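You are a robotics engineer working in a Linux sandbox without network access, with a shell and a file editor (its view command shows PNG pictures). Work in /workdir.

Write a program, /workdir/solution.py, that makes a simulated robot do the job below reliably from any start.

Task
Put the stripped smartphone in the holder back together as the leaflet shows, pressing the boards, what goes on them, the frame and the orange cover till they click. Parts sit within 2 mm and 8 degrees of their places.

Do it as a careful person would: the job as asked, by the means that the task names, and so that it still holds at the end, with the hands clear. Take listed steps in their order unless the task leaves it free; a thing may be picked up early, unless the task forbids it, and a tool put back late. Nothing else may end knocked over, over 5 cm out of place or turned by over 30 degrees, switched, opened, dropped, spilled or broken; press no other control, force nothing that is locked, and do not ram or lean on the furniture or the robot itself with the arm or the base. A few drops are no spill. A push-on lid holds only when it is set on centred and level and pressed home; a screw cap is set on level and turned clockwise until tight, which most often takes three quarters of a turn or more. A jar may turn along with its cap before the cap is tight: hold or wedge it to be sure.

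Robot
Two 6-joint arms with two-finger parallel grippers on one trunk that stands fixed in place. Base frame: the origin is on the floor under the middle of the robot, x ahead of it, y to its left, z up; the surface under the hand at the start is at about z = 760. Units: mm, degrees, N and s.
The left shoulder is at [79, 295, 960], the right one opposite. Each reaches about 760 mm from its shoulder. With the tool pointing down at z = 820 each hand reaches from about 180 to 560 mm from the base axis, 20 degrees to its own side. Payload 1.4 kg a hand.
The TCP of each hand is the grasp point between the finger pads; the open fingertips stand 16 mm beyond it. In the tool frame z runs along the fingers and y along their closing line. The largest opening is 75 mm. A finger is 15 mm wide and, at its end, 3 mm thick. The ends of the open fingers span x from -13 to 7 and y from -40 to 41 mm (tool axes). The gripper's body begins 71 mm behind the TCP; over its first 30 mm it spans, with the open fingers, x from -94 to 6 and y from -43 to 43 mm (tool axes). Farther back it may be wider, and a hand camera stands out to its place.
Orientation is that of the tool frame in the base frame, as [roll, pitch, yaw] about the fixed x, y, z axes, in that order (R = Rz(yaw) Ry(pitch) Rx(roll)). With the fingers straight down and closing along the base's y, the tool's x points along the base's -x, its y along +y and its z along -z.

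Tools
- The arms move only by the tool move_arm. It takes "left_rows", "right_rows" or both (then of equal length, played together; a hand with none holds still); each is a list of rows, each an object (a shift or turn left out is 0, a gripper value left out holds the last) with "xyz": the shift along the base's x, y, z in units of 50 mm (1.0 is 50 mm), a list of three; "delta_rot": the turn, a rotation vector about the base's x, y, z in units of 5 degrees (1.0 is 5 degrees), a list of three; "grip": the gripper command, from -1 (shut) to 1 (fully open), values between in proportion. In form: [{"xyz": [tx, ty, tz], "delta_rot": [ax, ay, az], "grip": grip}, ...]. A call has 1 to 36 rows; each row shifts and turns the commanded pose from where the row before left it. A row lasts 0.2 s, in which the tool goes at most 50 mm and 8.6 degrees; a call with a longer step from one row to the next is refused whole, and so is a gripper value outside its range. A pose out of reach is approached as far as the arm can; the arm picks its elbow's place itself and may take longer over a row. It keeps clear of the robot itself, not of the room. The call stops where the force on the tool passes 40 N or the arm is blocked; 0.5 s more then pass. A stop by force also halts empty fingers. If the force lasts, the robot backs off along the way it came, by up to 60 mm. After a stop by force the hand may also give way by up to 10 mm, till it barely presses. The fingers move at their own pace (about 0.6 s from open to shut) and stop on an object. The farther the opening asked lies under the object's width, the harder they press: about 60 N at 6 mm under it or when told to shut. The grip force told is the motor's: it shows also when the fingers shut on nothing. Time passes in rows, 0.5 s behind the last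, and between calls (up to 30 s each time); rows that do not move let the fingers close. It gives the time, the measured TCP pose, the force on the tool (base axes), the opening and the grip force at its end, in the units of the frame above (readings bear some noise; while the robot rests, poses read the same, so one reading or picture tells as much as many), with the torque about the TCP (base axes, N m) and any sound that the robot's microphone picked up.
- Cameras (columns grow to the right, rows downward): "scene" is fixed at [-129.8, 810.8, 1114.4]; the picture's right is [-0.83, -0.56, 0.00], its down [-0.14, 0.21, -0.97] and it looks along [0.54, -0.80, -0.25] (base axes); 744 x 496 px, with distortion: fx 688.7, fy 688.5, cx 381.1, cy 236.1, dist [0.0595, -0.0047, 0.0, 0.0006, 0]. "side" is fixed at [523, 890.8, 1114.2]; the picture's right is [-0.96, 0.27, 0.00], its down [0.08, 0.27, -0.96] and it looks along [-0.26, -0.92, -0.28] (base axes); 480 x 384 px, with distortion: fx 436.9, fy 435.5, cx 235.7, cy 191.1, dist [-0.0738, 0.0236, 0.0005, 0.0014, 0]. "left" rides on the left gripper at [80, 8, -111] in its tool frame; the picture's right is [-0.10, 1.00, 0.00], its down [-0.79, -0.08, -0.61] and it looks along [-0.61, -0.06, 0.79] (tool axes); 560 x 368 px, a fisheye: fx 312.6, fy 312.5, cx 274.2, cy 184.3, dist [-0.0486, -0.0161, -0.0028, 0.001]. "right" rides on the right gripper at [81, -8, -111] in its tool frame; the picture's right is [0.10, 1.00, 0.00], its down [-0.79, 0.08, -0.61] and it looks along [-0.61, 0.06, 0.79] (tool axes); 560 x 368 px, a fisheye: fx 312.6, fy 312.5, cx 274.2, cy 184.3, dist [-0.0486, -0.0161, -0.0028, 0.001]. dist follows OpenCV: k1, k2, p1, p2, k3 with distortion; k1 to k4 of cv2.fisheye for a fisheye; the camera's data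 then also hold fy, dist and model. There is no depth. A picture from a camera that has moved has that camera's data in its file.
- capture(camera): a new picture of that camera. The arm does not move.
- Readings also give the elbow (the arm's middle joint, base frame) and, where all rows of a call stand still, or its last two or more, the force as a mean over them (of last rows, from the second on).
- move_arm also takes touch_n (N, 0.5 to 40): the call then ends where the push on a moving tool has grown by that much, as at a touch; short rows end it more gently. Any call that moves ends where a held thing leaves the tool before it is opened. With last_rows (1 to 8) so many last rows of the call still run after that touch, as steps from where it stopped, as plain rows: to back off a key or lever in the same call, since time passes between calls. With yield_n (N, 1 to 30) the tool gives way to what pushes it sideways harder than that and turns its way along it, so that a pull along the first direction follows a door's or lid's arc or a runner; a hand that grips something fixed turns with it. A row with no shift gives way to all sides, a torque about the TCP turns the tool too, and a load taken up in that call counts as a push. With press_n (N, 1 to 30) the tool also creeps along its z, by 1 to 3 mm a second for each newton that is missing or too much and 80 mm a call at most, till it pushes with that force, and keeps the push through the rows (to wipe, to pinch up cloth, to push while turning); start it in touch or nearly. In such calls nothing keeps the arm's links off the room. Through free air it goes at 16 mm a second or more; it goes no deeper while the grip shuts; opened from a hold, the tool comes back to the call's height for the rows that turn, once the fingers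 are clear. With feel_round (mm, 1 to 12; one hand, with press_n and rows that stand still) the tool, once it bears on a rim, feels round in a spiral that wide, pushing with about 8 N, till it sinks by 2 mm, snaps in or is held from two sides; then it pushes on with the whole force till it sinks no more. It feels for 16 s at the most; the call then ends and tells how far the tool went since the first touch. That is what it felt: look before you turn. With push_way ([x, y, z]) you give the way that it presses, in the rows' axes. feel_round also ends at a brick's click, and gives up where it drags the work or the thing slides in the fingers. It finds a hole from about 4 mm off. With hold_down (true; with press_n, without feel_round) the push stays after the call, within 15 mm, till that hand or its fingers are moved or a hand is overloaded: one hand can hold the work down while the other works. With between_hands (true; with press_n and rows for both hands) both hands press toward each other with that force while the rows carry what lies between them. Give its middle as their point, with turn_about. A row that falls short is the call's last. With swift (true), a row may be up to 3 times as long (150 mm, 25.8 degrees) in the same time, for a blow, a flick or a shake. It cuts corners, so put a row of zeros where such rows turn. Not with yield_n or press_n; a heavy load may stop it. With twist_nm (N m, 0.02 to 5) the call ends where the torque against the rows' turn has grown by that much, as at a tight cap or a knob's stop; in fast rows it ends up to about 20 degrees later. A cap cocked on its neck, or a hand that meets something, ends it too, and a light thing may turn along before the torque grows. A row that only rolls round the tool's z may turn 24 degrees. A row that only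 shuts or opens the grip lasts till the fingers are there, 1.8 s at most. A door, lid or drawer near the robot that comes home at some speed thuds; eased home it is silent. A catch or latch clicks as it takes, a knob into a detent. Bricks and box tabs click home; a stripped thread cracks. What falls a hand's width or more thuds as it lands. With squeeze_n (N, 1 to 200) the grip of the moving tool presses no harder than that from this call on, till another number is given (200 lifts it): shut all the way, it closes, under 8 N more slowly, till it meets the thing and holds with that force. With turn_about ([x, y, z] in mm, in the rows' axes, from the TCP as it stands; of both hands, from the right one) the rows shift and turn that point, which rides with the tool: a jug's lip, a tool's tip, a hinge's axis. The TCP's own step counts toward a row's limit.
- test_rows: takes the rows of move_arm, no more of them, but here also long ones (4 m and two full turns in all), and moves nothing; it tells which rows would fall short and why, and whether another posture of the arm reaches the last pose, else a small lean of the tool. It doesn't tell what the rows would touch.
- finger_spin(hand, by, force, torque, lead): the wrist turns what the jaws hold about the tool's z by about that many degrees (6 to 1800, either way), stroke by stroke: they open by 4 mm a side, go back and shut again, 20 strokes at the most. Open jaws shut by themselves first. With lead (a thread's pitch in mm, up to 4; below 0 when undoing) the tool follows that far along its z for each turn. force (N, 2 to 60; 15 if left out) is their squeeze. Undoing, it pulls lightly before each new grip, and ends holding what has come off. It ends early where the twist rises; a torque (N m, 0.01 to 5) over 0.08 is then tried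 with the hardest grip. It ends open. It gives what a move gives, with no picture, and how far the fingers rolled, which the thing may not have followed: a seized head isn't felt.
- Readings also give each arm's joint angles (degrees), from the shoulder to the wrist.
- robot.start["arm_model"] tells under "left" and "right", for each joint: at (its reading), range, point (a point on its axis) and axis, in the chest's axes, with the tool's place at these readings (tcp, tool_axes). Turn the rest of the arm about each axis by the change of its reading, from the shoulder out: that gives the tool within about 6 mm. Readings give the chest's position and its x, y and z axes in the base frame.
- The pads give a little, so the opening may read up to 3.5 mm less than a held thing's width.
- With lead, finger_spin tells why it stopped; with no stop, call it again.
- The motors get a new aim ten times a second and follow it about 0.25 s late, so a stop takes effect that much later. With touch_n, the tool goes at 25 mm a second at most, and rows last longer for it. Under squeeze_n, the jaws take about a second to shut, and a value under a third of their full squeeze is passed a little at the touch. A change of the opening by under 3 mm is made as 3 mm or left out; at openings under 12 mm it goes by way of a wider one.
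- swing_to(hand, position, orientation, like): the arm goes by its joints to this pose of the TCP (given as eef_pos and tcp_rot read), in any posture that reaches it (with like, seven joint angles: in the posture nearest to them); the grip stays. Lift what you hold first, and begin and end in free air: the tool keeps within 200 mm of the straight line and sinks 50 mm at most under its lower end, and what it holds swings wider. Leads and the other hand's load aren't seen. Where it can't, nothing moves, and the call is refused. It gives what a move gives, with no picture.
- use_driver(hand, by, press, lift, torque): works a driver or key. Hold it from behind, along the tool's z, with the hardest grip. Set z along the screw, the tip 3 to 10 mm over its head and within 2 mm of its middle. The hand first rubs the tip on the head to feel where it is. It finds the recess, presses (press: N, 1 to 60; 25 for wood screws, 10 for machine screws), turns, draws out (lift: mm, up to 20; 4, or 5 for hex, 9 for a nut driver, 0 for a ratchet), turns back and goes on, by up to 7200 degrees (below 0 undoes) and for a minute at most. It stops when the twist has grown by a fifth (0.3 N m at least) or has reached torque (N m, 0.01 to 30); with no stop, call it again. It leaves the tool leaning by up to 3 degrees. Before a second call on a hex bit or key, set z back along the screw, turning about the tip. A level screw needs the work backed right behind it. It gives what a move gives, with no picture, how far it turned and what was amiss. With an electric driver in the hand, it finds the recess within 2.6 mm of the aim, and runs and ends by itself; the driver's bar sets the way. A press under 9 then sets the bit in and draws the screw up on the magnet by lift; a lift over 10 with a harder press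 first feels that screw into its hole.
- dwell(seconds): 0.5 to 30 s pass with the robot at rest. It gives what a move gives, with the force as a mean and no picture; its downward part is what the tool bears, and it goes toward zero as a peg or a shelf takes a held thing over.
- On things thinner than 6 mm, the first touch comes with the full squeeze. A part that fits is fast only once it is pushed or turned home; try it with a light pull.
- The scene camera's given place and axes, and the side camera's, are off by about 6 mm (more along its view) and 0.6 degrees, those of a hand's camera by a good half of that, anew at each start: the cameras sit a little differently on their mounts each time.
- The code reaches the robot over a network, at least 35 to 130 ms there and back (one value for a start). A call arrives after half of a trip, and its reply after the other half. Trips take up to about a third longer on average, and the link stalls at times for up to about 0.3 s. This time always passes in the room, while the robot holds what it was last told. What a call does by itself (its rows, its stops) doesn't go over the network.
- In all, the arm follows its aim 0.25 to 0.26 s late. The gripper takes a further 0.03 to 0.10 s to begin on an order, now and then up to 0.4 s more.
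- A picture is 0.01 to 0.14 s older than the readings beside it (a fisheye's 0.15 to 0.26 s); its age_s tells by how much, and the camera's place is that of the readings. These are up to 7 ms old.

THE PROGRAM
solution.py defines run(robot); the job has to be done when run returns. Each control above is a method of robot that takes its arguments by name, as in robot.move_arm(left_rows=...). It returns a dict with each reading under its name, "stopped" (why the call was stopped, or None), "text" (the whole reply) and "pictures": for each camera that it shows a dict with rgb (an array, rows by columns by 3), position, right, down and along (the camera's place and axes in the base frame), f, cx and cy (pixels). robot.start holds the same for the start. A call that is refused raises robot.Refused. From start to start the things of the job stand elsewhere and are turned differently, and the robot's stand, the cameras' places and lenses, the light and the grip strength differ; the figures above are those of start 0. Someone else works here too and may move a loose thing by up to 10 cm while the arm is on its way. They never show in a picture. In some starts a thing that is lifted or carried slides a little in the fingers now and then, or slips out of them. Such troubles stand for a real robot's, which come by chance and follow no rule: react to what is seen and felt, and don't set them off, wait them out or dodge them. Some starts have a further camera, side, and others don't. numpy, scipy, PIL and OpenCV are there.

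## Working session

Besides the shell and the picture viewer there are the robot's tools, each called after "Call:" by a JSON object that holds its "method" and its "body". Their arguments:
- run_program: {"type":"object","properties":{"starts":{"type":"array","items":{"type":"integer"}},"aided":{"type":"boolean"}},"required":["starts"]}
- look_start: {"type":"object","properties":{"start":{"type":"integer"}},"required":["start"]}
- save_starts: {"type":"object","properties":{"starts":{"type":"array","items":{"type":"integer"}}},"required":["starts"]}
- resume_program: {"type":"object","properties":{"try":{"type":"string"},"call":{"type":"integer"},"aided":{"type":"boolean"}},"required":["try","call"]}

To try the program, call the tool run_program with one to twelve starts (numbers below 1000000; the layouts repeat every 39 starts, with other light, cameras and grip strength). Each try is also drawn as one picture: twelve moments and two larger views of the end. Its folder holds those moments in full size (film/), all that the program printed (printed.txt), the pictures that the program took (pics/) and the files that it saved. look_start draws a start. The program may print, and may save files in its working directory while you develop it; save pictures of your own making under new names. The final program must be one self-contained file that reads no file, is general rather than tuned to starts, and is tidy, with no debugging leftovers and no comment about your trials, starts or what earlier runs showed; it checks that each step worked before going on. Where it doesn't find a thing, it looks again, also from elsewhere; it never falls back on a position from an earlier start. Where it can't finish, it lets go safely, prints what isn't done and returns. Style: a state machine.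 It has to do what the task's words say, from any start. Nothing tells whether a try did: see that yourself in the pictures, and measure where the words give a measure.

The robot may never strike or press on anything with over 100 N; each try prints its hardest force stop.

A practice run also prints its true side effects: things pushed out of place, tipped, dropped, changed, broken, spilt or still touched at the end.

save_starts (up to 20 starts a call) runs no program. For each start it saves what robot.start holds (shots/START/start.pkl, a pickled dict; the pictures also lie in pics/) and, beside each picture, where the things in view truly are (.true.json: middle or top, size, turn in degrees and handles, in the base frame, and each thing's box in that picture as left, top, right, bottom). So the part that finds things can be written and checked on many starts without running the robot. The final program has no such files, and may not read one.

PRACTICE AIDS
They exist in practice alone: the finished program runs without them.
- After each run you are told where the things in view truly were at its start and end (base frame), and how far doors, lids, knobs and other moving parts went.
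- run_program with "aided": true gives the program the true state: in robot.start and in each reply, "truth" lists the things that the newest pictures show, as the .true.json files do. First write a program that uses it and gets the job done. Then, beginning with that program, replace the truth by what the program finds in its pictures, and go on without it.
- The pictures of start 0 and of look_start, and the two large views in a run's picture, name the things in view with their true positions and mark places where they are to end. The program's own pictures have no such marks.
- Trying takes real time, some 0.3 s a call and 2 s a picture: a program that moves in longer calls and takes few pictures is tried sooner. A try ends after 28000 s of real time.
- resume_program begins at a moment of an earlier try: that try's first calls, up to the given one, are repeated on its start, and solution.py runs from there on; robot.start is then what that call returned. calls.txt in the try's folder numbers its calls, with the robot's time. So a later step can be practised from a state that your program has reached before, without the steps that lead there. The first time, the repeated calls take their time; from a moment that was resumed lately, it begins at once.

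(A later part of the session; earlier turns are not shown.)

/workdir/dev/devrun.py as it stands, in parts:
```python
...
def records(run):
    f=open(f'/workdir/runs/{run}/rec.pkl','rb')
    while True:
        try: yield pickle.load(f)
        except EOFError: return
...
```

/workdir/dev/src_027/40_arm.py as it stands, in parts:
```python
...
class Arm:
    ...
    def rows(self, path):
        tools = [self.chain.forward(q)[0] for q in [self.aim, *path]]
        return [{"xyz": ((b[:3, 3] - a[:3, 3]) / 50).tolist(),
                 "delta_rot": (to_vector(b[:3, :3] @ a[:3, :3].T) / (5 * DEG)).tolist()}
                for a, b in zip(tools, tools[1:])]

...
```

Call:
{"method": "run_program", "body": {"starts": [131,135,155,146,141,132,143,137,129,117,130,121]}}

```text
start 131: the program ran to its end; ended at 2010 s after 1500 calls; force stops 0; side effects: none; picture: runs/027_start131/film.png
truly, at the start (base frame, mm): earpiece middle [229.0, -179.0, 769.0], turned 104.0 degrees; selfie camera middle [216.0, 107.0, 766.0], turned 55.0 degrees; headphone module middle [274.0, -193.0, 769.0], turned 90.0 degrees; vibration motor middle [335.0, -34.0, 769.0], turned -23.0 degrees; slim battery middle [299.0, -255.0, 769.0], turned -132.0 degrees; logic board middle [425.0, 75.0, 776.0], turned -90.0 degrees; charging board middle [440.0, -195.0, 776.0], turned -90.0 degrees; main camera middle [231.0, 30.0, 769.0], turned -140.0 degrees; wide camera middle [474.0, -49.0, 769.0], turned 40.0 degrees; shield can middle [260.0, 75.0, 775.0], turned -90.0 degrees; sim reader middle [260.0, -45.0, 775.0], turned -90.0 degrees; loudspeaker middle [461.0, 74.0, 769.0], turned 28.0 degrees; link strip middle [238.0, -66.0, 769.0], turned 102.0 degrees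; connector clip middle [313.0, -135.0, 775.0], turned -90.0 degrees; mid frame middle [354.0, 247.0, 771.0], turned -17.0 degrees; rear cover middle [329.0, -375.0, 771.0], turned -14.0 degrees
truly, at the end (base frame, mm): earpiece middle [317.0, 103.0, 772.0], turned 101.0 degrees; selfie camera middle [213.0, 107.0, 763.0], turned 46.0 degrees; headphone module middle [400.0, 104.0, 770.0], turned 124.0 degrees; vibration motor middle [357.0, -8.0, 772.0], turned -39.0 degrees; slim battery middle [333.0, 28.0, 772.0], turned -79.0 degrees; logic board middle [323.0, 73.0, 772.0], turned -79.0 degrees; charging board middle [334.0, -11.0, 772.0], turned -79.0 degrees; main camera middle [309.0, 80.0, 775.0], turned -169.0 degrees; wide camera middle [333.0, 85.0, 774.0], turned -79.0 degrees; shield can middle [314.0, 62.0, 773.0], turned -79.0 degrees; sim reader middle [338.0, 67.0, 773.0], turned -79.0 degrees; loudspeaker middle [327.0, -13.0, 774.0], turned 102.0 degrees; link strip middle [334.0, 28.0, 774.0], turned 102.0 degrees; connector clip middle [327.0, 62.0, 777.0], turned -78.0 degrees; mid frame middle [300.0, 3.0, 779.0], turned -91.0 degrees; rear cover middle [329.0, -375.0, 771.0], turned -14.0 degrees
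Not done: selfie camera, mid frame, rear cover

start 135: the program ran to its end; ended at 1922 s after 1204 calls; force stops 2, the hardest at 40 N; side effects: none; picture: runs/027_start135/film.png
truly, at the start (base frame, mm): earpiece middle [371.0, 33.0, 769.0], turned 65.0 degrees; selfie camera middle [496.0, -86.0, 769.0], turned -91.0 degrees; headphone module middle [451.0, 204.0, 769.0], turned -120.0 degrees; vibration motor middle [643.0, -241.0, 765.0], turned 89.0 degrees; slim battery middle [409.0, -183.0, 769.0], turned -161.0 degrees; logic board middle [575.0, 125.0, 776.0], turned -90.0 degrees; charging board middle [590.0, -145.0, 776.0], turned -90.0 degrees; main camera middle [435.0, 158.0, 769.0], turned -45.0 degrees; wide camera middle [606.0, 259.0, 769.0], turned 114.0 degrees; shield can middle [410.0, 125.0, 775.0], turned -90.0 degrees; sim reader middle [410.0, 5.0, 775.0], turned -90.0 degrees; loudspeaker middle [533.0, 185.0, 769.0], turned -97.0 degrees; link strip middle [558.0, -182.0, 769.0], turned 48.0 degrees; connector clip middle [463.0, -85.0, 775.0], turned -90.0 degrees; mid frame middle [506.0, 312.0, 771.0], turned 12.0 degrees; rear cover middle [501.0, -326.0, 771.0], turned -69.0 degrees
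truly, at the end (base frame, mm): earpiece middle [366.0, 37.0, 767.0], turned 71.0 degrees; selfie camera middle [543.0, 50.0, 788.0], turned -180.0 degrees; headphone module middle [577.0, 49.0, 788.0], turned 90.0 degrees; vibration motor middle [643.0, -240.0, 765.0], turned 90.0 degrees; slim battery middle [409.0, -183.0, 769.0], turned -161.0 degrees; logic board middle [560.0, 21.0, 788.0], turned -89.0 degrees; charging board middle [555.0, -64.0, 788.0], turned -90.0 degrees; main camera middle [547.0, 31.0, 791.0], turned 180.0 degrees; wide camera middle [572.0, 32.0, 790.0], turned 0.0 degrees; shield can middle [549.0, 12.0, 789.0], turned -90.0 degrees; sim reader middle [408.0, 19.0, 768.0], turned -90.0 degrees; loudspeaker middle [534.0, 185.0, 769.0], turned -97.0 degrees; link strip middle [558.0, -182.0, 769.0], turned 48.0 degrees; connector clip middle [463.0, -85.0, 775.0], turned -90.0 degrees; mid frame middle [507.0, 312.0, 771.0], turned 12.0 degrees; rear cover middle [501.0, -326.0, 771.0], turned -70.0 degrees
Not done: earpiece, vibration motor, sim reader, loudspeaker, battery, link strip, connector clip, mid frame, rear cover

start 155: the program ran to its end; ended at 1950 s after 1154 calls; force stops 0; side effects: none; picture: runs/027_start155/film.png
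truly, at the start (base frame, mm): earpiece middle [302.0, -155.0, 763.0], turned -24.0 degrees; selfie camera middle [579.0, 97.0, 769.0], turned 53.0 degrees; headphone module middle [364.0, 154.0, 769.0], turned 172.0 degrees; vibration motor middle [365.0, 67.0, 769.0], turned -13.0 degrees; slim battery middle [344.0, -93.0, 769.0], turned 14.0 degrees; logic board middle [525.0, 125.0, 776.0], turned -90.0 degrees; charging board middle [540.0, -145.0, 776.0], turned -90.0 degrees; main camera middle [442.0, -30.0, 769.0], turned 136.0 degrees; wide camera middle [347.0, -141.0, 769.0], turned -69.0 degrees; shield can middle [360.0, 125.0, 775.0], turned -90.0 degrees; sim reader middle [360.0, 5.0, 775.0], turned -90.0 degrees; loudspeaker middle [543.0, -333.0, 769.0], turned -18.0 degrees; link strip middle [408.0, 97.0, 769.0], turned 70.0 degrees; connector clip middle [413.0, -85.0, 775.0], turned -90.0 degrees; mid frame middle [445.0, 281.0, 771.0], turned -176.0 degrees; rear cover middle [415.0, -276.0, 771.0], turned 111.0 degrees
truly, at the end (base frame, mm): earpiece middle [338.0, -29.0, 769.0], turned -179.0 degrees; selfie camera middle [493.0, 49.0, 788.0], turned 0.0 degrees; headphone module middle [526.0, 48.0, 788.0], turned -89.0 degrees; vibration motor middle [365.0, 67.0, 769.0], turned -13.0 degrees; slim battery middle [344.0, -93.0, 769.0], turned 14.0 degrees; logic board middle [525.0, 125.0, 776.0], turned -90.0 degrees; charging board middle [540.0, -145.0, 776.0], turned -90.0 degrees; main camera middle [442.0, -30.0, 769.0], turned 136.0 degrees; wide camera middle [347.0, -141.0, 769.0], turned -69.0 degrees; shield can middle [360.0, 125.0, 775.0], turned -90.0 degrees; sim reader middle [360.0, 5.0, 775.0], turned -90.0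 degrees; loudspeaker middle [543.0, -333.0, 769.0], turned -18.0 degrees; link strip middle [408.0, 97.0, 769.0], turned 70.0 degrees; connector clip middle [413.0, -85.0, 775.0], turned -90.0 degrees; mid frame middle [445.0, 281.0, 771.0], turned -176.0 degrees; rear cover middle [415.0, -276.0, 771.0], turned 111.0 degrees
Not done: earpiece, vibration motor, charging board, logic board, sim reader, shield can, wide camera, main camera, loudspeaker, battery, link strip, connector clip, mid frame, rear cover

start 146: the program ran to its end; ended at 2002 s after 1439 calls; force stops 0; side effects: none; picture: runs/027_start146/film.png
truly, at the start (base frame, mm): earpiece middle [571.0, -122.0, 769.0], turned 26.0 degrees; selfie camera middle [321.0, 265.0, 769.0], turned 49.0 degrees; headphone module middle [325.0, -5.0, 769.0], turned -67.0 degrees; vibration motor middle [405.0, 331.0, 769.0], turned 87.0 degrees; slim battery middle [369.0, -138.0, 769.0], turned 153.0 degrees; logic board middle [525.0, 175.0, 776.0], turned -90.0 degrees; charging board middle [540.0, -95.0, 776.0], turned -90.0 degrees; main camera middle [362.0, 293.0, 769.0], turned -115.0 degrees; wide camera middle [309.0, 86.0, 765.0], turned -7.0 degrees; shield can middle [360.0, 175.0, 775.0], turned -90.0 degrees; sim reader middle [360.0, 55.0, 775.0], turned -90.0 degrees; loudspeaker middle [389.0, 127.0, 769.0], turned -84.0 degrees; link strip middle [391.0, -218.0, 769.0], turned 56.0 degrees; connector clip middle [413.0, -35.0, 775.0], turned -90.0 degrees; mid frame middle [498.0, 376.0, 771.0], turned -15.0 degrees; rear cover middle [529.0, -289.0, 771.0], turned 116.0 degrees
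truly, at the end (base frame, mm): earpiece middle [510.0, 101.0, 788.0], turned 90.0 degrees; selfie camera middle [493.0, 100.0, 788.0], turned -180.0 degrees; headphone module middle [527.0, 98.0, 788.0], turned 90.0 degrees; vibration motor middle [528.0, -14.0, 788.0], turned 98.0 degrees; slim battery middle [369.0, -138.0, 769.0], turned 153.0 degrees; logic board middle [510.0, 71.0, 788.0], turned -90.0 degrees; charging board middle [504.0, -14.0, 788.0], turned -89.0 degrees; main camera middle [362.0, 293.0, 769.0], turned -115.0 degrees; wide camera middle [522.0, 81.0, 790.0], turned 89.0 degrees; shield can middle [499.0, 62.0, 789.0], turned -89.0 degrees; sim reader middle [523.0, 63.0, 789.0], turned -91.0 degrees; loudspeaker middle [389.0, 127.0, 769.0], turned -84.0 degrees; link strip middle [391.0, -218.0, 769.0], turned 56.0 degrees; connector clip middle [413.0, -35.0, 775.0], turned -90.0 degrees; mid frame middle [498.0, 377.0, 771.0], turned -15.0 degrees; rear cover middle [529.0, -289.0, 771.0], turned 115.0 degrees
Not done: wide camera, main camera, loudspeaker, battery, link strip, connector clip, mid frame, rear cover

start 141: the program ran to its end; ended at 1922 s after 1377 calls; force stops 0; side effects: none; picture: runs/027_start141/film.png
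truly, at the start (base frame, mm): earpiece middle [390.0, -19.0, 769.0], turned -173.0 degrees; selfie camera middle [527.0, 168.0, 769.0], turned 52.0 degrees; headphone module middle [466.0, 431.0, 764.0], turned 19.0 degrees; vibration motor middle [505.0, 226.0, 769.0], turned -178.0 degrees; slim battery middle [363.0, -153.0, 769.0], turned 23.0 degrees; logic board middle [475.0, 225.0, 776.0], turned -90.0 degrees; charging board middle [490.0, -45.0, 776.0], turned -90.0 degrees; main camera middle [260.0, -32.0, 763.0], turned 169.0 degrees; wide camera middle [306.0, -48.0, 769.0], turned 99.0 degrees; shield can middle [310.0, 225.0, 775.0], turned -90.0 degrees; sim reader middle [310.0, 105.0, 775.0], turned -90.0 degrees; loudspeaker middle [278.0, 72.0, 769.0], turned 127.0 degrees; link strip middle [330.0, 228.0, 769.0], turned 141.0 degrees; connector clip middle [363.0, 15.0, 775.0], turned -90.0 degrees; mid frame middle [344.0, 378.0, 771.0], turned -61.0 degrees; rear cover middle [467.0, -157.0, 771.0], turned -90.0 degrees
truly, at the end (base frame, mm): selfie camera middle [443.0, 150.0, 788.0], turned -90.0 degrees; headphone module middle [477.0, 148.0, 788.0], turned -89.0 degrees; vibration motor middle [505.0, 226.0, 769.0], turned -178.0 degrees; slim battery middle [460.0, 75.0, 788.0], turned -90.0 degrees; logic board middle [460.0, 120.0, 788.0], turned -89.0 degrees; charging board middle [454.0, 36.0, 788.0], turned -90.0 degrees; main camera middle [447.0, 130.0, 791.0], turned -179.0 degrees; wide camera middle [472.0, 131.0, 790.0], turned 90.0 degrees; shield can middle [448.0, 112.0, 789.0], turned -89.0 degrees; sim reader middle [473.0, 113.0, 789.0], turned -93.0 degrees; loudspeaker middle [447.0, 36.0, 790.0], turned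 91.0 degrees; link strip middle [461.0, 75.0, 790.0], turned 90.0 degrees; connector clip middle [461.0, 109.0, 793.0], turned -90.0 degrees; mid frame middle [460.0, 90.0, 790.0], turned -90.0 degrees; rear cover middle [460.0, 90.0, 792.0], turned -90.0 degrees; job board middle [405.0, 90.0, 766.0], turned -90.0 degrees
Not done: vibration motor

start 132: the program ran to its end; ended at 1927 s after 1329 calls; force stops 0; side effects: none; picture: runs/027_start132/film.png
truly, at the start (base frame, mm): earpiece middle [371.0, -122.0, 769.0], turned 175.0 degrees; selfie camera middle [313.0, -21.0, 769.0], turned 154.0 degrees; headphone module middle [222.0, 147.0, 769.0], turned -40.0 degrees; vibration motor middle [217.0, -138.0, 765.0], turned 89.0 degrees; slim battery middle [307.0, 170.0, 769.0], turned 94.0 degrees; logic board middle [425.0, 175.0, 776.0], turned -90.0 degrees; charging board middle [440.0, -95.0, 776.0], turned -90.0 degrees; main camera middle [429.0, 383.0, 763.0], turned 137.0 degrees; wide camera middle [406.0, -124.0, 769.0], turned 150.0 degrees; shield can middle [260.0, 175.0, 775.0], turned -90.0 degrees; sim reader middle [260.0, 55.0, 775.0], turned -90.0 degrees; loudspeaker middle [403.0, 150.0, 769.0], turned 177.0 degrees; link strip middle [232.0, 52.0, 766.0], turned 134.0 degrees; connector clip middle [313.0, -35.0, 775.0], turned -90.0 degrees; mid frame middle [352.0, 273.0, 771.0], turned -170.0 degrees; rear cover middle [380.0, -236.0, 771.0], turned 6.0 degrees
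truly, at the end (base frame, mm): earpiece middle [292.0, 18.0, 775.0], turned -157.0 degrees; selfie camera middle [284.0, 32.0, 777.0], turned 24.0 degrees; headphone module middle [296.0, 1.0, 773.0], turned -156.0 degrees; vibration motor middle [217.0, -138.0, 765.0], turned 89.0 degrees; slim battery middle [307.0, 170.0, 769.0], turned 94.0 degrees; logic board middle [264.0, 6.0, 775.0], turned -157.0 degrees; charging board middle [184.0, -23.0, 776.0], turned -156.0 degrees; main camera middle [279.0, 10.0, 780.0], turned 20.0 degrees; wide camera middle [279.0, -1.0, 776.0], turned -156.0 degrees; shield can middle [252.0, 13.0, 777.0], turned -157.0 degrees; sim reader middle [262.0, -10.0, 776.0], turned -156.0 degrees; loudspeaker middle [403.0, 150.0, 769.0], turned 177.0 degrees; link strip middle [237.0, 55.0, 769.0], turned 128.0 degrees; connector clip middle [313.0, -35.0, 775.0], turned -90.0 degrees; mid frame middle [352.0, 273.0, 771.0], turned -170.0 degrees; rear cover middle [380.0, -236.0, 771.0], turned 6.0 degrees
Not done: vibration motor, wide camera, main camera, loudspeaker, battery, link strip, connector clip, mid frame, rear cover

start 143: the program ran to its end; ended at 1772 s after 1189 calls; force stops 0; side effects: none; picture: runs/027_start143/film.png
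truly, at the start (base frame, mm): earpiece middle [373.0, -180.0, 769.0], turned 175.0 degrees; selfie camera middle [262.0, -19.0, 763.0], turned 105.0 degrees; headphone module middle [280.0, 249.0, 769.0], turned -104.0 degrees; vibration motor middle [258.0, 166.0, 763.0], turned -109.0 degrees; slim battery middle [325.0, -134.0, 769.0], turned -167.0 degrees; logic board middle [475.0, 225.0, 776.0], turned -90.0 degrees; charging board middle [490.0, -45.0, 776.0], turned -90.0 degrees; main camera middle [400.0, 428.0, 766.0], turned -18.0 degrees; wide camera middle [389.0, -43.0, 769.0], turned 137.0 degrees; shield can middle [310.0, 225.0, 775.0], turned -90.0 degrees; sim reader middle [310.0, 105.0, 775.0], turned -90.0 degrees; loudspeaker middle [330.0, 197.0, 769.0], turned 135.0 degrees; link strip middle [340.0, 312.0, 769.0], turned -145.0 degrees; connector clip middle [363.0, 15.0, 775.0], turned -90.0 degrees; mid frame middle [473.0, 360.0, 771.0], turned -99.0 degrees; rear cover middle [473.0, -156.0, 771.0], turned 146.0 degrees
truly, at the end (base frame, mm): earpiece middle [461.0, 151.0, 788.0], turned 89.0 degrees; selfie camera middle [444.0, 150.0, 788.0], turned 179.0 degrees; headphone module middle [478.0, 146.0, 789.0], turned -90.0 degrees; slim battery middle [460.0, 75.0, 788.0], turned -91.0 degrees; logic board middle [460.0, 121.0, 788.0], turned -90.0 degrees; charging board middle [453.0, 36.0, 788.0], turned -91.0 degrees; main camera middle [448.0, 131.0, 792.0], turned -44.0 degrees; wide camera middle [472.0, 131.0, 790.0], turned 89.0 degrees; shield can middle [449.0, 112.0, 789.0], turned -91.0 degrees; sim reader middle [474.0, 113.0, 789.0], turned -87.0 degrees; loudspeaker middle [446.0, 36.0, 790.0], turned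 89.0 degrees; link strip middle [461.0, 75.0, 790.0], turned -91.0 degrees; connector clip middle [462.0, 110.0, 793.0], turned -91.0 degrees; mid frame middle [464.0, 73.0, 798.0], turned -130.0 degrees; rear cover middle [452.0, 84.0, 803.0], turned -132.0 degrees; job board middle [405.0, 90.0, 766.0], turned -90.0 degrees
Not done: mid frame, rear cover

start 137: the program ran to its end; ended at 1667 s after 1149 calls; force stops 0; side effects: none; picture: runs/027_start137/film.png
truly, at the start (base frame, mm): earpiece middle [506.0, -106.0, 769.0], turned -136.0 degrees; selfie camera middle [310.0, -65.0, 763.0], turned 84.0 degrees; headphone module middle [401.0, 269.0, 769.0], turned -49.0 degrees; vibration motor middle [360.0, -170.0, 769.0], turned 84.0 degrees; slim battery middle [416.0, -145.0, 769.0], turned -110.0 degrees; logic board middle [525.0, 175.0, 776.0], turned -90.0 degrees; charging board middle [540.0, -95.0, 776.0], turned -90.0 degrees; main camera middle [365.0, 119.0, 769.0], turned 89.0 degrees; wide camera middle [395.0, -11.0, 769.0], turned -123.0 degrees; shield can middle [360.0, 175.0, 775.0], turned -90.0 degrees; sim reader middle [360.0, 55.0, 775.0], turned -90.0 degrees; loudspeaker middle [462.0, -294.0, 767.0], turned 155.0 degrees; link strip middle [329.0, 15.0, 766.0], turned -141.0 degrees; connector clip middle [413.0, -35.0, 775.0], turned -90.0 degrees; mid frame middle [517.0, 359.0, 771.0], turned 63.0 degrees; rear cover middle [553.0, -271.0, 771.0], turned -93.0 degrees
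truly, at the end (base frame, mm): headphone module middle [527.0, 98.0, 788.0], turned 90.0 degrees; slim battery middle [510.0, 25.0, 788.0], turned -90.0 degrees; logic board middle [510.0, 70.0, 788.0], turned -91.0 degrees; charging board middle [504.0, -14.0, 788.0], turned -91.0 degrees; main camera middle [498.0, 80.0, 791.0], turned 90.0 degrees; wide camera middle [522.0, 81.0, 790.0], turned -90.0 degrees; shield can middle [499.0, 62.0, 789.0], turned -90.0 degrees; sim reader middle [523.0, 62.0, 789.0], turned -89.0 degrees; link strip middle [511.0, 25.0, 790.0], turned -91.0 degrees; connector clip middle [511.0, 59.0, 793.0], turned -91.0 degrees; mid frame middle [510.0, 40.0, 790.0], turned -90.0 degrees; rear cover middle [510.0, 40.0, 792.0], turned -90.0 degrees; job board middle [455.0, 40.0, 766.0], turned -90.0 degrees; picture frame strut middle [525.0, -626.0, 798.0], turned to 0.0 degrees (shut -88.0, open 0.0); phone chassis middle [510.0, 40.0, 785.0], turned -90.0 degrees; phone holder middle [510.0, 32.0, 775.0], turned -90.0 degrees
truly, parts that move: picture frame strut turns from -88 (shut) to 0 (open) degrees: 0 at the start, 0 to 0 on the way, 0 at the end
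Not done: mid frame

start 129: the program ran to its end; ended at 1937 s after 1434 calls; force stops 0; side effects: ph chassis tipped; ph chassis on the floor; ph charge on the floor; picture: runs/027_start129/film.png
truly, at the start (base frame, mm): earpiece middle [596.0, 167.0, 769.0], turned 163.0 degrees; selfie camera middle [357.0, -74.0, 763.0], turned 37.0 degrees; headphone module middle [425.0, 140.0, 769.0], turned -168.0 degrees; vibration motor middle [423.0, 8.0, 769.0], turned 10.0 degrees; slim battery middle [478.0, -232.0, 769.0], turned 115.0 degrees; logic board middle [575.0, 125.0, 776.0], turned -90.0 degrees; charging board middle [590.0, -145.0, 776.0], turned -90.0 degrees; main camera middle [558.0, 274.0, 769.0], turned 67.0 degrees; wide camera middle [527.0, 316.0, 769.0], turned 162.0 degrees; shield can middle [410.0, 125.0, 775.0], turned -90.0 degrees; sim reader middle [410.0, 5.0, 775.0], turned -90.0 degrees; loudspeaker middle [438.0, 39.0, 769.0], turned 148.0 degrees; link strip middle [375.0, -203.0, 766.0], turned 144.0 degrees; connector clip middle [463.0, -85.0, 775.0], turned -90.0 degrees; mid frame middle [465.0, 306.0, 771.0], turned 103.0 degrees; rear cover middle [587.0, -341.0, 771.0], turned 67.0 degrees
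truly, at the end (base frame, mm): earpiece middle [426.0, 90.0, 769.0], turned -14.0 degrees; selfie camera middle [449.0, 78.0, 769.0], turned 73.0 degrees; headphone module middle [476.0, 21.0, 769.0], turned 86.0 degrees; vibration motor middle [423.0, 8.0, 769.0], turned 10.0 degrees; slim battery middle [478.0, -232.0, 769.0], turned 115.0 degrees; logic board middle [224.0, 23.0, 55.0], turned 19.0 degrees; charging board middle [289.0, 51.0, 9.0], turned 18.0 degrees; main camera middle [558.0, 274.0, 769.0], turned 67.0 degrees; wide camera middle [582.0, 36.0, 785.0], turned 179.0 degrees; shield can middle [420.0, -127.0, 768.0], turned -90.0 degrees; sim reader middle [598.0, 21.0, 784.0], turned -129.0 degrees; loudspeaker middle [438.0, 39.0, 769.0], turned 148.0 degrees; link strip middle [375.0, -203.0, 766.0], turned 144.0 degrees; connector clip middle [463.0, -85.0, 775.0], turned -90.0 degrees; mid frame middle [465.0, 306.0, 771.0], turned 103.0 degrees; rear cover middle [587.0, -342.0, 771.0], turned 67.0 degrees
Not done: vibration motor, sim reader, shield can, wide camera, main camera, loudspeaker, battery, link strip, connector clip, mid frame, rear cover

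start 117: the program ran to its end; ended at 1923 s after 1476 calls; force stops 0; side effects: ph chassis on the floor; ph earpiece on the floor; ph selfie on the floor; ph motor on the floor; ph logic on the floor; ph charge on the floor; picture: runs/027_start117/film.png
truly, at the start (base frame, mm): earpiece middle [492.0, 318.0, 769.0], turned 104.0 degrees; selfie camera middle [405.0, -130.0, 769.0], turned 54.0 degrees; headphone module middle [312.0, -162.0, 769.0], turned -109.0 degrees; vibration motor middle [362.0, 91.0, 769.0], turned 52.0 degrees; slim battery middle [483.0, -216.0, 769.0], turned -177.0 degrees; logic board middle [475.0, 175.0, 776.0], turned -90.0 degrees; charging board middle [490.0, -95.0, 776.0], turned -90.0 degrees; main camera middle [452.0, 376.0, 766.0], turned 7.0 degrees; wide camera middle [476.0, 225.0, 769.0], turned -7.0 degrees; shield can middle [310.0, 175.0, 775.0], turned -90.0 degrees; sim reader middle [310.0, 55.0, 775.0], turned -90.0 degrees; loudspeaker middle [528.0, 175.0, 769.0], turned 100.0 degrees; link strip middle [292.0, 224.0, 769.0], turned 39.0 degrees; connector clip middle [363.0, -35.0, 775.0], turned -90.0 degrees; mid frame middle [385.0, 354.0, 771.0], turned 103.0 degrees; rear cover middle [403.0, -229.0, 771.0], turned -99.0 degrees
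truly, at the end (base frame, mm): earpiece middle [-8.0, 339.0, 7.0], turned -19.0 degrees; headphone module middle [508.0, 99.0, 770.0], turned -84.0 degrees; vibration motor middle [-961.0, -234.0, 6.0], turned 32.0 degrees; slim battery middle [460.0, 25.0, 785.0], turned -91.0 degrees; logic board middle [56.0, 343.0, 7.0], turned -168.0 degrees; charging board middle [-28.0, 331.0, 7.0], turned -167.0 degrees; main camera middle [63.0, 357.0, 10.0], turned 102.0 degrees; wide camera middle [69.0, 333.0, 9.0], turned -78.0 degrees; shield can middle [45.0, 352.0, 8.0], turned -168.0 degrees; sim reader middle [51.0, 328.0, 8.0], turned -169.0 degrees; loudspeaker middle [-29.0, 337.0, 9.0], turned 13.0 degrees; link strip middle [460.0, 25.0, 786.0], turned -90.0 degrees; connector clip middle [363.0, -35.0, 775.0], turned -90.0 degrees; mid frame middle [385.0, 354.0, 771.0], turned 103.0 degrees; rear cover middle [403.0, -229.0, 771.0], turned -99.0 degrees; job board middle [405.0, 40.0, 766.0], turned -90.0 degrees
Not done: link strip, connector clip, mid frame, rear cover

start 130: the program ran to its end; ended at 1935 s after 1225 calls; force stops 0; side effects: none; picture: runs/027_start130/film.png
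truly, at the start (base frame, mm): earpiece middle [575.0, 230.0, 769.0], turned -55.0 degrees; selfie camera middle [371.0, 293.0, 769.0], turned 48.0 degrees; headphone module middle [323.0, -62.0, 769.0], turned 12.0 degrees; vibration motor middle [326.0, 316.0, 769.0], turned -37.0 degrees; slim battery middle [328.0, -2.0, 769.0], turned -45.0 degrees; logic board middle [525.0, 275.0, 776.0], turned -90.0 degrees; charging board middle [540.0, 5.0, 776.0], turned -90.0 degrees; main camera middle [429.0, 313.0, 769.0], turned 37.0 degrees; wide camera middle [569.0, 115.0, 769.0], turned 129.0 degrees; shield can middle [360.0, 275.0, 775.0], turned -90.0 degrees; sim reader middle [361.0, 155.0, 776.0], turned -92.0 degrees; loudspeaker middle [566.0, 255.0, 769.0], turned 178.0 degrees; link strip middle [355.0, 133.0, 770.0], turned -125.0 degrees; connector clip middle [413.0, 65.0, 775.0], turned -90.0 degrees; mid frame middle [519.0, 411.0, 771.0], turned 94.0 degrees; rear cover middle [458.0, -119.0, 771.0], turned 25.0 degrees
truly, at the end (base frame, mm): earpiece middle [509.0, 201.0, 788.0], turned -90.0 degrees; selfie camera middle [493.0, 199.0, 788.0], turned 90.0 degrees; headphone module middle [527.0, 198.0, 788.0], turned -89.0 degrees; vibration motor middle [528.0, 85.0, 788.0], turned -4.0 degrees; slim battery middle [328.0, -2.0, 769.0], turned -45.0 degrees; logic board middle [510.0, 171.0, 788.0], turned -89.0 degrees; charging board middle [504.0, 86.0, 788.0], turned -91.0 degrees; main camera middle [429.0, 313.0, 769.0], turned 37.0 degrees; wide camera middle [377.0, 22.0, 769.0], turned -180.0 degrees; shield can middle [369.0, 276.0, 773.0], turned -82.0 degrees; sim reader middle [523.0, 163.0, 789.0], turned -93.0 degrees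; loudspeaker middle [566.0, 255.0, 769.0], turned 178.0 degrees; link strip middle [358.0, 131.0, 769.0], turned -125.0 degrees; connector clip middle [413.0, 65.0, 775.0], turned -90.0 degrees; mid frame middle [519.0, 411.0, 771.0], turned 94.0 degrees; rear cover middle [458.0, -119.0, 771.0], turned 25.0 degrees
Not done: shield can, wide camera, main camera, loudspeaker, battery, link strip, connector clip, mid frame, rear cover

start 121: the program ran to its end; ended at 2042 s after 1423 calls; force stops 0; side effects: none; picture: runs/027_start121/film.png
truly, at the start (base frame, mm): earpiece middle [239.0, -95.0, 769.0], turned 141.0 degrees; selfie camera middle [259.0, 274.0, 769.0], turned -8.0 degrees; headphone module middle [242.0, 89.0, 769.0], turned 87.0 degrees; vibration motor middle [347.0, -72.0, 769.0], turned 177.0 degrees; slim battery middle [242.0, -5.0, 769.0], turned 69.0 degrees; logic board middle [425.0, 225.0, 776.0], turned -90.0 degrees; charging board middle [440.0, -45.0, 776.0], turned -90.0 degrees; main camera middle [298.0, -102.0, 769.0], turned 30.0 degrees; wide camera middle [329.0, 406.0, 769.0], turned 25.0 degrees; shield can middle [260.0, 225.0, 775.0], turned -90.0 degrees; sim reader middle [260.0, 105.0, 775.0], turned -90.0 degrees; loudspeaker middle [332.0, 226.0, 769.0], turned -19.0 degrees; link strip middle [389.0, -254.0, 763.0], turned -16.0 degrees; connector clip middle [313.0, 15.0, 775.0], turned -90.0 degrees; mid frame middle [282.0, 339.0, 771.0], turned 14.0 degrees; rear cover middle [424.0, -132.0, 771.0], turned 8.0 degrees
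truly, at the end (base frame, mm): earpiece middle [283.0, -18.0, 778.0], turned -10.0 degrees; selfie camera middle [284.0, 0.0, 778.0], turned -100.0 degrees; headphone module middle [277.0, -34.0, 778.0], turned 170.0 degrees; vibration motor middle [174.0, -13.0, 779.0], turned -65.0 degrees; slim battery middle [241.0, -6.0, 769.0], turned 69.0 degrees; logic board middle [253.0, -12.0, 779.0], turned 170.0 degrees; charging board middle [171.0, 8.0, 778.0], turned 171.0 degrees; main camera middle [275.0, -16.0, 783.0], turned -1.0 degrees; wide camera middle [261.0, -26.0, 781.0], turned -100.0 degrees; shield can middle [246.0, 0.0, 779.0], turned 171.0 degrees; sim reader middle [243.0, -24.0, 781.0], turned -165.0 degrees; loudspeaker middle [408.0, 37.0, 785.0], turned -87.0 degrees; link strip middle [389.0, -254.0, 763.0], turned -16.0 degrees; connector clip middle [313.0, 16.0, 775.0], turned -95.0 degrees; mid frame middle [282.0, 339.0, 771.0], turned 14.0 degrees; rear cover middle [424.0, -132.0, 771.0], turned 8.0 degrees
Not done: wide camera, main camera, loudspeaker, battery, link strip, connector clip, mid frame, rear cover
```

```bash
cd /workdir; cat dev/lg; for s in 131 132 129 117 121; do echo "#### $s"; grep -n "^==\|TROUBLE\|SKIP" runs/027_start$s/log.txt | awk '{printf "%s ", ($2=="TROUBLE"||$1~/TROUBLE/)? "\n   !" $0 "\n" : ($2 ":" substr($3,1,4))}' | sed 's/NEXT:[a-z]* //g; s/PLAN:[a-z]* //g' | cut -c1-900; echo; done
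```

```text
#!/bin/bash
# lg RUN [from-regex] [lines]
sed -n "/${2:-CALIB}/,\$p" /workdir/runs/$1/log.txt | grep -v "== NEXT" | sed 's/ cpu [0-9]*//; s/  */ /g; s/\[ /[/g' | head -${3:-400}
#### 131
CALIBRATE:None SURVEY:None NEXT:None PICK:head INSERT:head CHECK:head EXAMINE:self SURVEY:self EXAMINE:self SURVEY:self EXAMINE:self SURVEY:self EXAMINE:self selfie:came PICK:earp INSERT:earp CHECK:earp PICK:vibr INSERT:vibr CHECK:vibr PICK:char INSERT:char CHECK:char PICK:logi INSERT:logi CHECK:logi PICK:sim INSERT:sim CHECK:sim PRESS:sim CHECK:sim PICK:shie INSERT:shie CHECK:shie PRESS:shie CHECK:shie EXAMINE:wide PICK:wide INSERT:wide CHECK:wide PICK:main INSERT:main CHECK:main PICK:loud PICK:loud LAY_DOWN:loud PICK:loud INSERT:loud CHECK:loud PICK:batt INSERT:batt CHECK:batt PICK:link INSERT:link CHECK:link PRESS:link CHECK:link PICK:conn INSERT:conn CHECK:conn PICK:mid INSERT:mid LAY_DOWN:mid PICK:mid INSERT:mid LAY_DOWN:mid PICK:mid INSERT:mid LAY_DOWN:mid PICK:mid RECOVER:mid EXAMINE:mid EXAMINE:mid PICK:mid INSERT:mid CHECK:mid PICK:mid INSERT:mid LAY_DOWN:mid FINISH:None 

#### 132
CALIBRATE:None SURVEY:None NEXT:None PICK:head INSERT:head CHECK:head PICK:self INSERT:self CHECK:self PICK:earp INSERT:earp CHECK:earp EXAMINE:vibr SURVEY:vibr EXAMINE:vibr SURVEY:vibr EXAMINE:vibr SURVEY:vibr EXAMINE:vibr vibration:moto PICK:char INSERT:char CHECK:char PICK:logi INSERT:logi CHECK:logi PICK:sim INSERT:sim CHECK:sim PRESS:sim CHECK:sim PICK:shie INSERT:shie CHECK:shie PRESS:shie CHECK:shie PICK:wide INSERT:wide CHECK:wide PICK:wide LAY_DOWN:wide PICK:wide INSERT:wide CHECK:wide PRESS:wide CHECK:wide RUB:wide CHECK:wide PRESS:wide CHECK:wide RUB:wide CHECK:wide PICK:wide INSERT:wide CHECK:wide PRESS:wide CHECK:wide RUB:wide CHECK:wide PRESS:wide CHECK:wide RUB:wide CHECK:wide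 PICK:wide INSERT:wide CHECK:wide PRESS:wide CHECK:wide RUB:wide CHECK:wide PRESS:wide CHECK:wide RUB:wide CHECK:wide PICK:wide INSERT:wide LAY_DOWN:wide PICK:wide EXAMINE:wide wide:came PICK:main INS

#### 129
CALIBRATE:None SURVEY:None NEXT:None PICK:head INSERT:head CHECK:head PICK:self INSERT:self CHECK:self PICK:earp INSERT:earp CHECK:earp PICK:vibr EXAMINE:vibr PICK:vibr EXAMINE:vibr PICK:vibr EXAMINE:vibr PICK:vibr EXAMINE:vibr PICK:vibr EXAMINE:vibr PICK:vibr EXAMINE:vibr PICK:vibr vibration:moto PICK:char INSERT:char CHECK:char PICK:logi INSERT:logi CHECK:logi PICK:sim EXAMINE:sim EXAMINE:sim PICK:sim INSERT:sim LAY_DOWN:sim PICK:sim INSERT:sim CHECK:sim EXAMINE:sim SURVEY:sim EXAMINE:sim PICK:sim sim:read PICK:shie INSERT:shie LAY_DOWN:shie PICK:shie INSERT:shie LAY_DOWN:shie PICK:shie INSERT:shie LAY_DOWN:shie PICK:shie EXAMINE:shie EXAMINE:shie PICK:shie INSERT:shie LAY_DOWN:shie PICK:shie shield:can EXAMINE:wide PICK:wide INSERT:wide CHECK:wide EXAMINE:wide SURVEY:wide FINISH:None 

#### 117
CALIBRATE:None SURVEY:None NEXT:None PICK:head INSERT:head CHECK:head PICK:self INSERT:self CHECK:self PICK:earp INSERT:earp CHECK:earp PICK:vibr INSERT:vibr CHECK:vibr PICK:char INSERT:char CHECK:char PICK:logi INSERT:logi CHECK:logi PICK:sim INSERT:sim CHECK:sim PRESS:sim CHECK:sim PICK:shie INSERT:shie CHECK:shie PRESS:shie CHECK:shie PICK:wide INSERT:wide CHECK:wide EXAMINE:main PICK:main LAY_DOWN:main PICK:main INSERT:main CHECK:main PICK:loud PICK:loud INSERT:loud CHECK:loud PICK:batt INSERT:batt LAY_DOWN:batt PICK:batt INSERT:batt LAY_DOWN:batt PICK:batt INSERT:batt LAY_DOWN:batt PICK:batt INSERT:batt LAY_DOWN:batt PICK:batt INSERT:batt LAY_DOWN:batt PICK:batt INSERT:batt CHECK:batt RUB:batt CHECK:batt RUB:batt CHECK:batt PICK:link INSERT:link CHECK:link PRESS:link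 CHECK:link EXAMINE:link SURVEY:link EXAMINE:link FINISH:None 

#### 121
CALIBRATE:None SURVEY:None NEXT:None PICK:head INSERT:head CHECK:head PICK:self INSERT:self CHECK:self PICK:earp INSERT:earp CHECK:earp PICK:vibr INSERT:vibr CHECK:vibr PICK:char INSERT:char CHECK:char PICK:logi INSERT:logi CHECK:logi PICK:sim INSERT:sim CHECK:sim PRESS:sim CHECK:sim PICK:shie INSERT:shie CHECK:shie PRESS:shie CHECK:shie PICK:wide INSERT:wide CHECK:wide PRESS:wide CHECK:wide RUB:wide CHECK:wide PRESS:wide CHECK:wide RUB:wide CHECK:wide PICK:wide INSERT:wide CHECK:wide PRESS:wide CHECK:wide RUB:wide CHECK:wide PRESS:wide CHECK:wide RUB:wide CHECK:wide PICK:wide INSERT:wide CHECK:wide PRESS:wide CHECK:wide RUB:wide CHECK:wide PRESS:wide CHECK:wide RUB:wide CHECK:wide PICK:wide INSERT:wide CHECK:wide PRESS:wide CHECK:wide RUB:wide CHECK:wide PRESS:wide CHECK:wide RUB:wide CHECK:wide PICK:wide INSERT:wide LAY_DOWN:wide PICK:wide EXAMINE:wide wide:came PICK:main INSERT:main L
```

```bash
cd /workdir; dev/lg 027_start117 "== PICK loud" 75 | cut -c1-150
```

```text
== PICK loudspeaker t 791.4
 spot 1.23 [-2.04 -0.36 0. 0. 0. 4.02]
== PLAN loudspeaker t 799.3
 hold ('left', 0, -90, 1) -3.1 (0, 0) False
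== PICK loudspeaker t 799.3
 spot 1.24 [0.04 0.2 0. 0. 0. 0. ]
 near share 0.81 like 0.45 [-0.07 -0.12 -0. -0. -0. -0.13]
 near share 0.77 like 0.40 [0.05 -0.31 0. -0. -0. -0.74]
 at grasp 1 [0.21 -0.11 -0.17 -0.01 0.08 -0.84] [16.54 55.19 66.82 51.25 80.54 -64.11]
 held share 0.86 like 0.25 [-0.13 -0.01 1.32 -0.98 -0.03 -0.02]
 shut -1.2 out 1.73 2.8
== INSERT loudspeaker t 813.4
 q [40.41 56.4 56.21 57.88 80.97 -50.38]
 held share 0.80 like 0.44 [-0. 0.22 0.04 -0.1 0.03 -0. ]
 landed 1 [-0.67 0.05 2.74] -> [0.53 0.18 1.4 ] yaw 0.2
 dragged 0 [-0.91 0.13 4.49]
 dragged 1 [1.36]
 cornered [-1. 1.] [1.17 -0.66 0.14] yaw 0.2
 level [-0.93 -0.9 0.73 0.15 -1.1 -0.09]
 pressed [-2.8 1.3 19.5] True [-3.33 -0.83 -6.03]
 opened 2.4
== CHECK loudspeaker t 840.8
== PLAN battery t 840.8
 hold ('right', 0, 90, 2) -3.0 (0, 0) False
== PICK battery t 840.8
 spot 1.64 [0.02 0.8 0. 0. 0. 2.02]
 near share 0.65 like 0.69 [-0.07 -0.13 0.02 0.05 0.01 0.57]
 near share 0.74 like 0.66 [0.18 -0.02 0.02 0.05 0.01 -0.37]
 at grasp 4 [-0.35 0.93 0.44 -0.08 0.17 -0.16] [12.09 37.34 100.83 21.31 93.32 7.5 ]
 held share 0.74 like 0.24 [-0.17 -0.12 0.13 0.37 0.59 0.16]
 shut -1.2 out 2.43 3.0
== INSERT battery t 863.9
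 q [37.61 55.61 56.57 53.89 73.9 -51.92]
 held share 0.76 like 0.32 [0.16 -0.9 0.69 -0.1 -0.26 -0.36]
 settled 2.49
 landed 10 [-0.18 -0.32 3.28] -> [-0.16 -1.5 -0.71] yaw 0.1
 dragged 0 [1.94]
 dragged 1 [3.77]
 cornered [-1. -1.] [3.54 2.78 -0.93] yaw 0.1
 held share 0.79 like 0.32 [-0.62 1.25 -1.56 -0.34 -0.25 -0.2 ]
 settled 1.43
 landed 6 [0.31 -0.07 3.66] -> [2.2 -0.3 -0.3] yaw -0.0
 dragged 1 [2.29]
 dragged 0 [2.42]
 cornered [-1. 1.] [0.86 4.04 -0.95] yaw 0.9
 held share 0.78 like 0.34 [-0.49 2.01 -1.38 0.03 0.01 0.01]
 settled 1.61
 landed 4 [0.49 -0.09 3.5 ] -> [0.58 -1.53 -0.3 ] yaw -0.0
 dragged 0 [4.01]
 slid 1 [3.07] [5.94 3.07]
 held share 0.78 like 0.34 [0.2 1.74 -1.81 0.06 0.09 0.1 ]
 settled 1.89
 landed 9 [-0.31 -0.44 2.82] -> [0.25 -2.59 -0.39] yaw -0.2
 dragged 1 [-0.67 3.48]
 slid 0 [5.84] [5.84 3.73]
 held share 0.79 like 0.33 [0.23 2.37 -1.59 -0.04 -0.1 -0.1 ]
 settled 2.15
 landed 9 [-0.63 -0.53 3.38] -> [-0.22 -3.1 -0.39] yaw -0.1
 settled 0.08
 landed 4 [-0.44 0.89 2.66] -> [0.34 0.21 -0.3 ] yaw -0.1
 dragged 0 [1.99]
 dragged 1 [1.33]
 cornered [-1. -1.] [3.64 0.9 -0.43] yaw -0.4
== LAY_DOWN battery t 983.4
 opened 9.8
== PLAN battery t 1000.4
 hold ('left', 0, -90, 0) -5.7 (0, 0) False
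== PICK battery t 1000.4
 spot 1.47 [-3.19 2.32 0. -0. 0. -2.5 ]
 near share 0.81 like 0.63 [0.06 -0.17 0.01 -0.01 0. -0.04]
 near share 0.81 like 0.67 [0.09 0.04 0.01 -0.01 0. -0.01]
 at grasp 4 [-0.79 0.19 0.07 0.09 -0.01 0.09] [57.27 39.86 95.95 41.52 88.71 -63.89]
 held share 0.77 like 0.15 [-0.06 0.13 0.41 -0.1 0.17 -0.09]
 shut -1.2 out 2.61 3.0
== INSERT battery t 1022.9
```

```bash
cd /workdir; dev/lg 027_start132 "== PICK wide" 62 | cut -c1-150; cat dev/fv.py; cat dev/devrun.py
```

```text
== PICK wide camera t 745.1
 spot 0.8 [1.53 0.69 0. 0. 0. 5.36]
 near share 0.82 like 0.57 [0.18 0.13 0. 0. 0. -2.05]
 near share 0.78 like 0.55 [0.15 0.03 0. 0. -0. -0.46]
 at grasp 1 [0.44 0.72 -0.22 -0.73 -0.08 -1.15] [26.3 32.75 108.63 23.57 80.16 -32.55]
 held share 0.66 like 0.48 [0.01 0.19 0.95 -0.04 -0.3 -0.07]
 shut -1.3 out 2.13 2.8
== INSERT wide camera t 767.1
 q [48.12 60.7 46.73 58.74 105.95 46.41]
 held share 0.56 like 0.59 [-0.07 0.02 -0.08 0.08 0.17 -0.06]
 landed 3 [-0.26 -0.66 2.71] -> [1.73 1.69 0.11] yaw -0.6
 dragged 0 [-2.34 -1.91 -1.31 -0.78 0.74 2.46]
 dragged 1 [-3.02 -2.48 -0.2 1.29 4.75]
 cornered [-1. -1.] [-2.2 0.02 0.21] yaw -0.7
 held share 0.49 like 0.69 [0.06 0.07 0. 0.07 0.6 -0.12]
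 settled 0.33
 landed 6 [0.52 0.6 4.13] -> [1.79 1.28 -0.3 ] yaw 0.4
 dragged 1 [-0.76 -0.23 0.1 4.35]
 dragged 0 [2.84]
 cornered [1. -1.] [1.77 -0.12 -0.05] yaw -0.0
 level [2.56 -0.62 1.01 0.78 0.51 0.07]
 held share 0.48 like 0.68 [-0.04 0.03 -0. 0.02 -0.6 -0.07]
 landed 5 [-0.18 0.7 4. ] -> [-0.4 1.37 0.53] yaw 0.5
 dragged 0 [0.23 1.67]
 dragged 1 [0.6 1.43 2.08]
 cornered [-1. 1.] [-1.77 -0.58 0.42] yaw 0.3
 held share 0.49 like 0.57 [0.32 -0.02 0.39 -0.06 -1.62 0.06]
 landed 2 [0.08 0.49 3.96] -> [0.42 1.05 0.51] yaw -0.6
 dragged 1 [-2.25 -1.71 -0.86 0.49 3.82]
 dragged 0 [-1.7 -0.14 1.39 2.4 3.23]
 cornered [-1. -1.] [-2.37 0.04 0.65] yaw -0.5
 held share 0.45 like 0.66 [0.03 0.04 0.03 -0.05 -0.77 0.05]
 landed 2 [-0.36 -0.07 2.84] -> [-1.29 -0.32 0.28] yaw 0.4
 dragged 0 [-2.33 0.53 0.83 1.43 1.74 1.97]
 dragged 1 [0.28 0.59 3.08]
 cornered [1. -1.] [-1.41 0.57 -0.05] yaw -0.0
 level [-1.27 -0.73 1.09 1.03 1.05 0.11]
 pressed [0.1 0.7 22.8] False [-5.61 -3.14 -5.05]
 pressed [1.9 1.9 2.9] False [-2.25 0.21 -0.92]
 opened 2.9
== CHECK wide camera t 896.6
 check share 0.76 like 0.77 [-4.23 -1.59 2.31 -2.21 7.43 1.98]
== PLAN wide camera t 904.3
 hold ('left', 0, -90, 0) -9.6 (0, 0) [-130. -40. 0. 0. -0. 90.01]
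== PICK wide camera t 904.3
 spot on holder 0.7 0.59 [0.01 0.38 0.05 0.11 0.32 2.95]
 near share 0.69 like 0.33 [0.06 0.23 0.01 1.13 -0.05 1.18]
 near share 0.66 like 0.29 [-0.07 0.12 -0.01 1.41 0.46 -1.61]
 at grasp 3 [-0.73 -0.14 -0.06 -0.12 -1.65 -1.66] [33.59 54.88 64.41 68.59 85.45 -45.88]
 held share 0.74 like 0.73 [-0.08 0. -0.01 0.92 -0.06 -0.03]
 shut -1.3 out 1.21 2.8
== LAY_DOWN wide camera t 931.8
 opened 6.7
== PLAN wide camera t 946.6
 hold ('left', 1, 0, 0) -4.7 (0, 0) False
== PICK wide camera t 946.6
 spot 0.55 [1.5 -2. 0. 0. 0. 1.34]
 near share 0.92 like 0.22 [0.09 0.08 0. -0. 0. 0.56]
 near share 0.83 like 0.21 [0.11 -0.07 0. -0. -0. -0.82]
 at grasp 2 [0.68 -0.04 0.16 0.28 0.28 -0.4 ] [56.92 40.26 96.07 44.31 89.21 -28.6 ]
 held share 0.75 like 0.44 [-0.01 -0.21 0.64 0.09 0.17 -0.04]
 shut -1.3 out 1.98 2.8
"""fv.py RUN n1-n2 ... [-k scale] [-o]: full views (kept) by call number with optional overlay of .part"""
from over import *
A=sys.argv[1:];ov='-o' in A;A=[a for a in A if a!='-o'];k=1.6
if '-k' in A: i=A.index('-k');k=float(A[i+1]);del A[i:i+2]
ims=[];PT={p.name:p for p in make_parts()}
for a in A:
    if 'start' in a: V=loadviews(a);continue
    lo,hi=(list(map(int,a.split('-')))*2)[:2]
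    for v in V:
        if lo<=v.n<=hi:
            im=cv2.resize(np.clip(v.rgb*1.25,0,255).astype(np.uint8),None,fx=k,fy=k,interpolation=cv2.INTER_CUBIC)
            if ov and hasattr(v,'part'):
                part=PT[v.tag[1]];E=part.edges_from(apply(inverse(v.part),v.eye));px=v.pixels(apply(v.part,E[:,:3]))
                for u in (px[v.shows(px)]+.5)*k-.5: cv2.circle(im,tuple(int(round(x)) for x in u),1,(0,255,0),-1)
            im=im[int(20*k):int(300*k),int(100*k):int(460*k)][::-1,::-1].copy();cv2.putText(im,str(v.n),(3,18),0,.6,(255,255,0),2);ims.append(im)
mont(ims,max(1,int(1800/360/k)))
"""dev harness: loads src/*.py into one namespace, records every call"""
import glob,pickle,os,time,sys,traceback
sys.path.insert(0,'/workdir/dev')
def load(d='/workdir/dev/src'):
    import types
    m=types.ModuleType('sol');sys.modules['sol']=m
    for f in sorted(glob.glob(d+'/*.py')): exec(compile(open(f).read(),f,'exec'),m.__dict__)
    return m
class Rec:
    def __init__(s,robot):
        s.robot=robot;s.start=robot.start;s.Refused=robot.Refused;s.n=0;s.f=open('rec.pkl','wb');s.put('start',{},robot.start);s.t=0;s.truth=robot.start.get('truth')
    def put(s,name,kw,r): pickle.dump((name,kw,r),s.f);s.f.flush()
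    def __getattr__(s,name):
        def call(**kw):
            s.n+=1
            try: r=getattr(s.robot,name)(**kw)
            except s.Refused as e: s.put(name,kw,{'refused':str(e)}); raise
            s.t=r.get('t',s.t);s.put(name,kw,r)
            if r.get('truth'): s.truth=r['truth']
            return r
        return call
def records(run):
    f=open(f'/workdir/runs/{run}/rec.pkl','rb')
    while True:
        try: yield pickle.load(f)
        except EOFError: return
def startno(): return int(os.getcwd().split('start')[-1].split('_')[0])
class Stub:
    def __init__(s,start): s.start={k:v for k,v in start.items()}
```

```bash
cd /workdir/dev; cat > rc.py <<'E'
"""rc.py RUN t0 t1: calls between two times"""
import sys,numpy as np,devrun
np.set_printoptions(precision=1,suppress=True,linewidth=200)
run,t0,t1=sys.argv[1],float(sys.argv[2]),float(sys.argv[3]);t=0
for n,(name,kw,r) in enumerate(devrun.records(run)):
    t=r.get('t',t)
    if t<t0: continue
    if t>t1: break
    if name=='capture': print(n,'cap',end=' | ');continue
    if name!='move_arm': print(n,name);continue
    a='left' if 'left_rows' in kw else 'right';rows=kw[a+'_rows']
    if 'refused' in r: print(n,r);continue
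    print(n,t,a[0],len(rows),'g' ,None if 'grip' not in rows[0] else round((rows[0]['grip']+1)*37.5,1),'sq',kw.get('squeeze_n'),np.array(r[a+'_eef_pos']),'F',np.array(r[a+'_force']),'w',r[a+'_width'],r[a+'_grasp_force'],r['stopped'] or '',r.get('heard') or '')
E
python rc.py 027_start117 828 850; python - <<'E'
import devrun
for n,(name,kw,r) in enumerate(devrun.records('027_start117')):
    if r.get('heard'): print(n,r['t'],r['heard'])
E
```

```text
619 828.6 l 2 g None sq None [442.4 -17.9 809.4] F [-1.4  2.   1.3] w 10.7 40.7  
620 829.6 l 2 g None sq None [442.4 -17.9 809.4] F [ 1.  -0.5  1.9] w 10.7 41.2  
621 cap | 622 831.1 l 4 g None sq None [443.1 -18.3 807.5] F [-4.   1.7  2.8] w 10.7 41.6  
623 832.3 l 3 g None sq None [445.8 -20.2 808. ] F [-4.6  3.4  2.3] w 10.7 41.1  
624 cap | 625 834.2 l 6 g None sq None [443.9 -20.9 802.7] F [-2.8  1.3 19.5] w 10.7 41.6  snap
626 835.0 l 1 g None sq 2 [443.8 -20.9 802.6] F [-3.2  2.7 20.4] w 11.3 6.6  
627 836.9 l 4 g None sq None [451.  -24.3 814. ] F [ 0.2 -0.8  0.2] w 11.3 6.2  
628 838.6 l 3 g 14.4 sq 10 [450.9 -24.3 813.9] F [-0.9 -0.2  0.8] w 14.3 0.1  
629 840.8 l 8 g None sq None [451.  -23.9 832.5] F [-2.2  0.6 -1.9] w 14.3 0.1  
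630 847.7 l 20 g None sq None [ 275.8  340.  1003.8] F [-0.1 -2.1 -1.2] w 14.3 0.1  
279 386.4 snap
327 448.9 snap
400 539.1 snap
468 624.6 snap
512 678.6 snap
587 785.6 snap
625 834.2 snap
646 869.4 thud, thud, thud, thud
647 870.8 thud, thud
```

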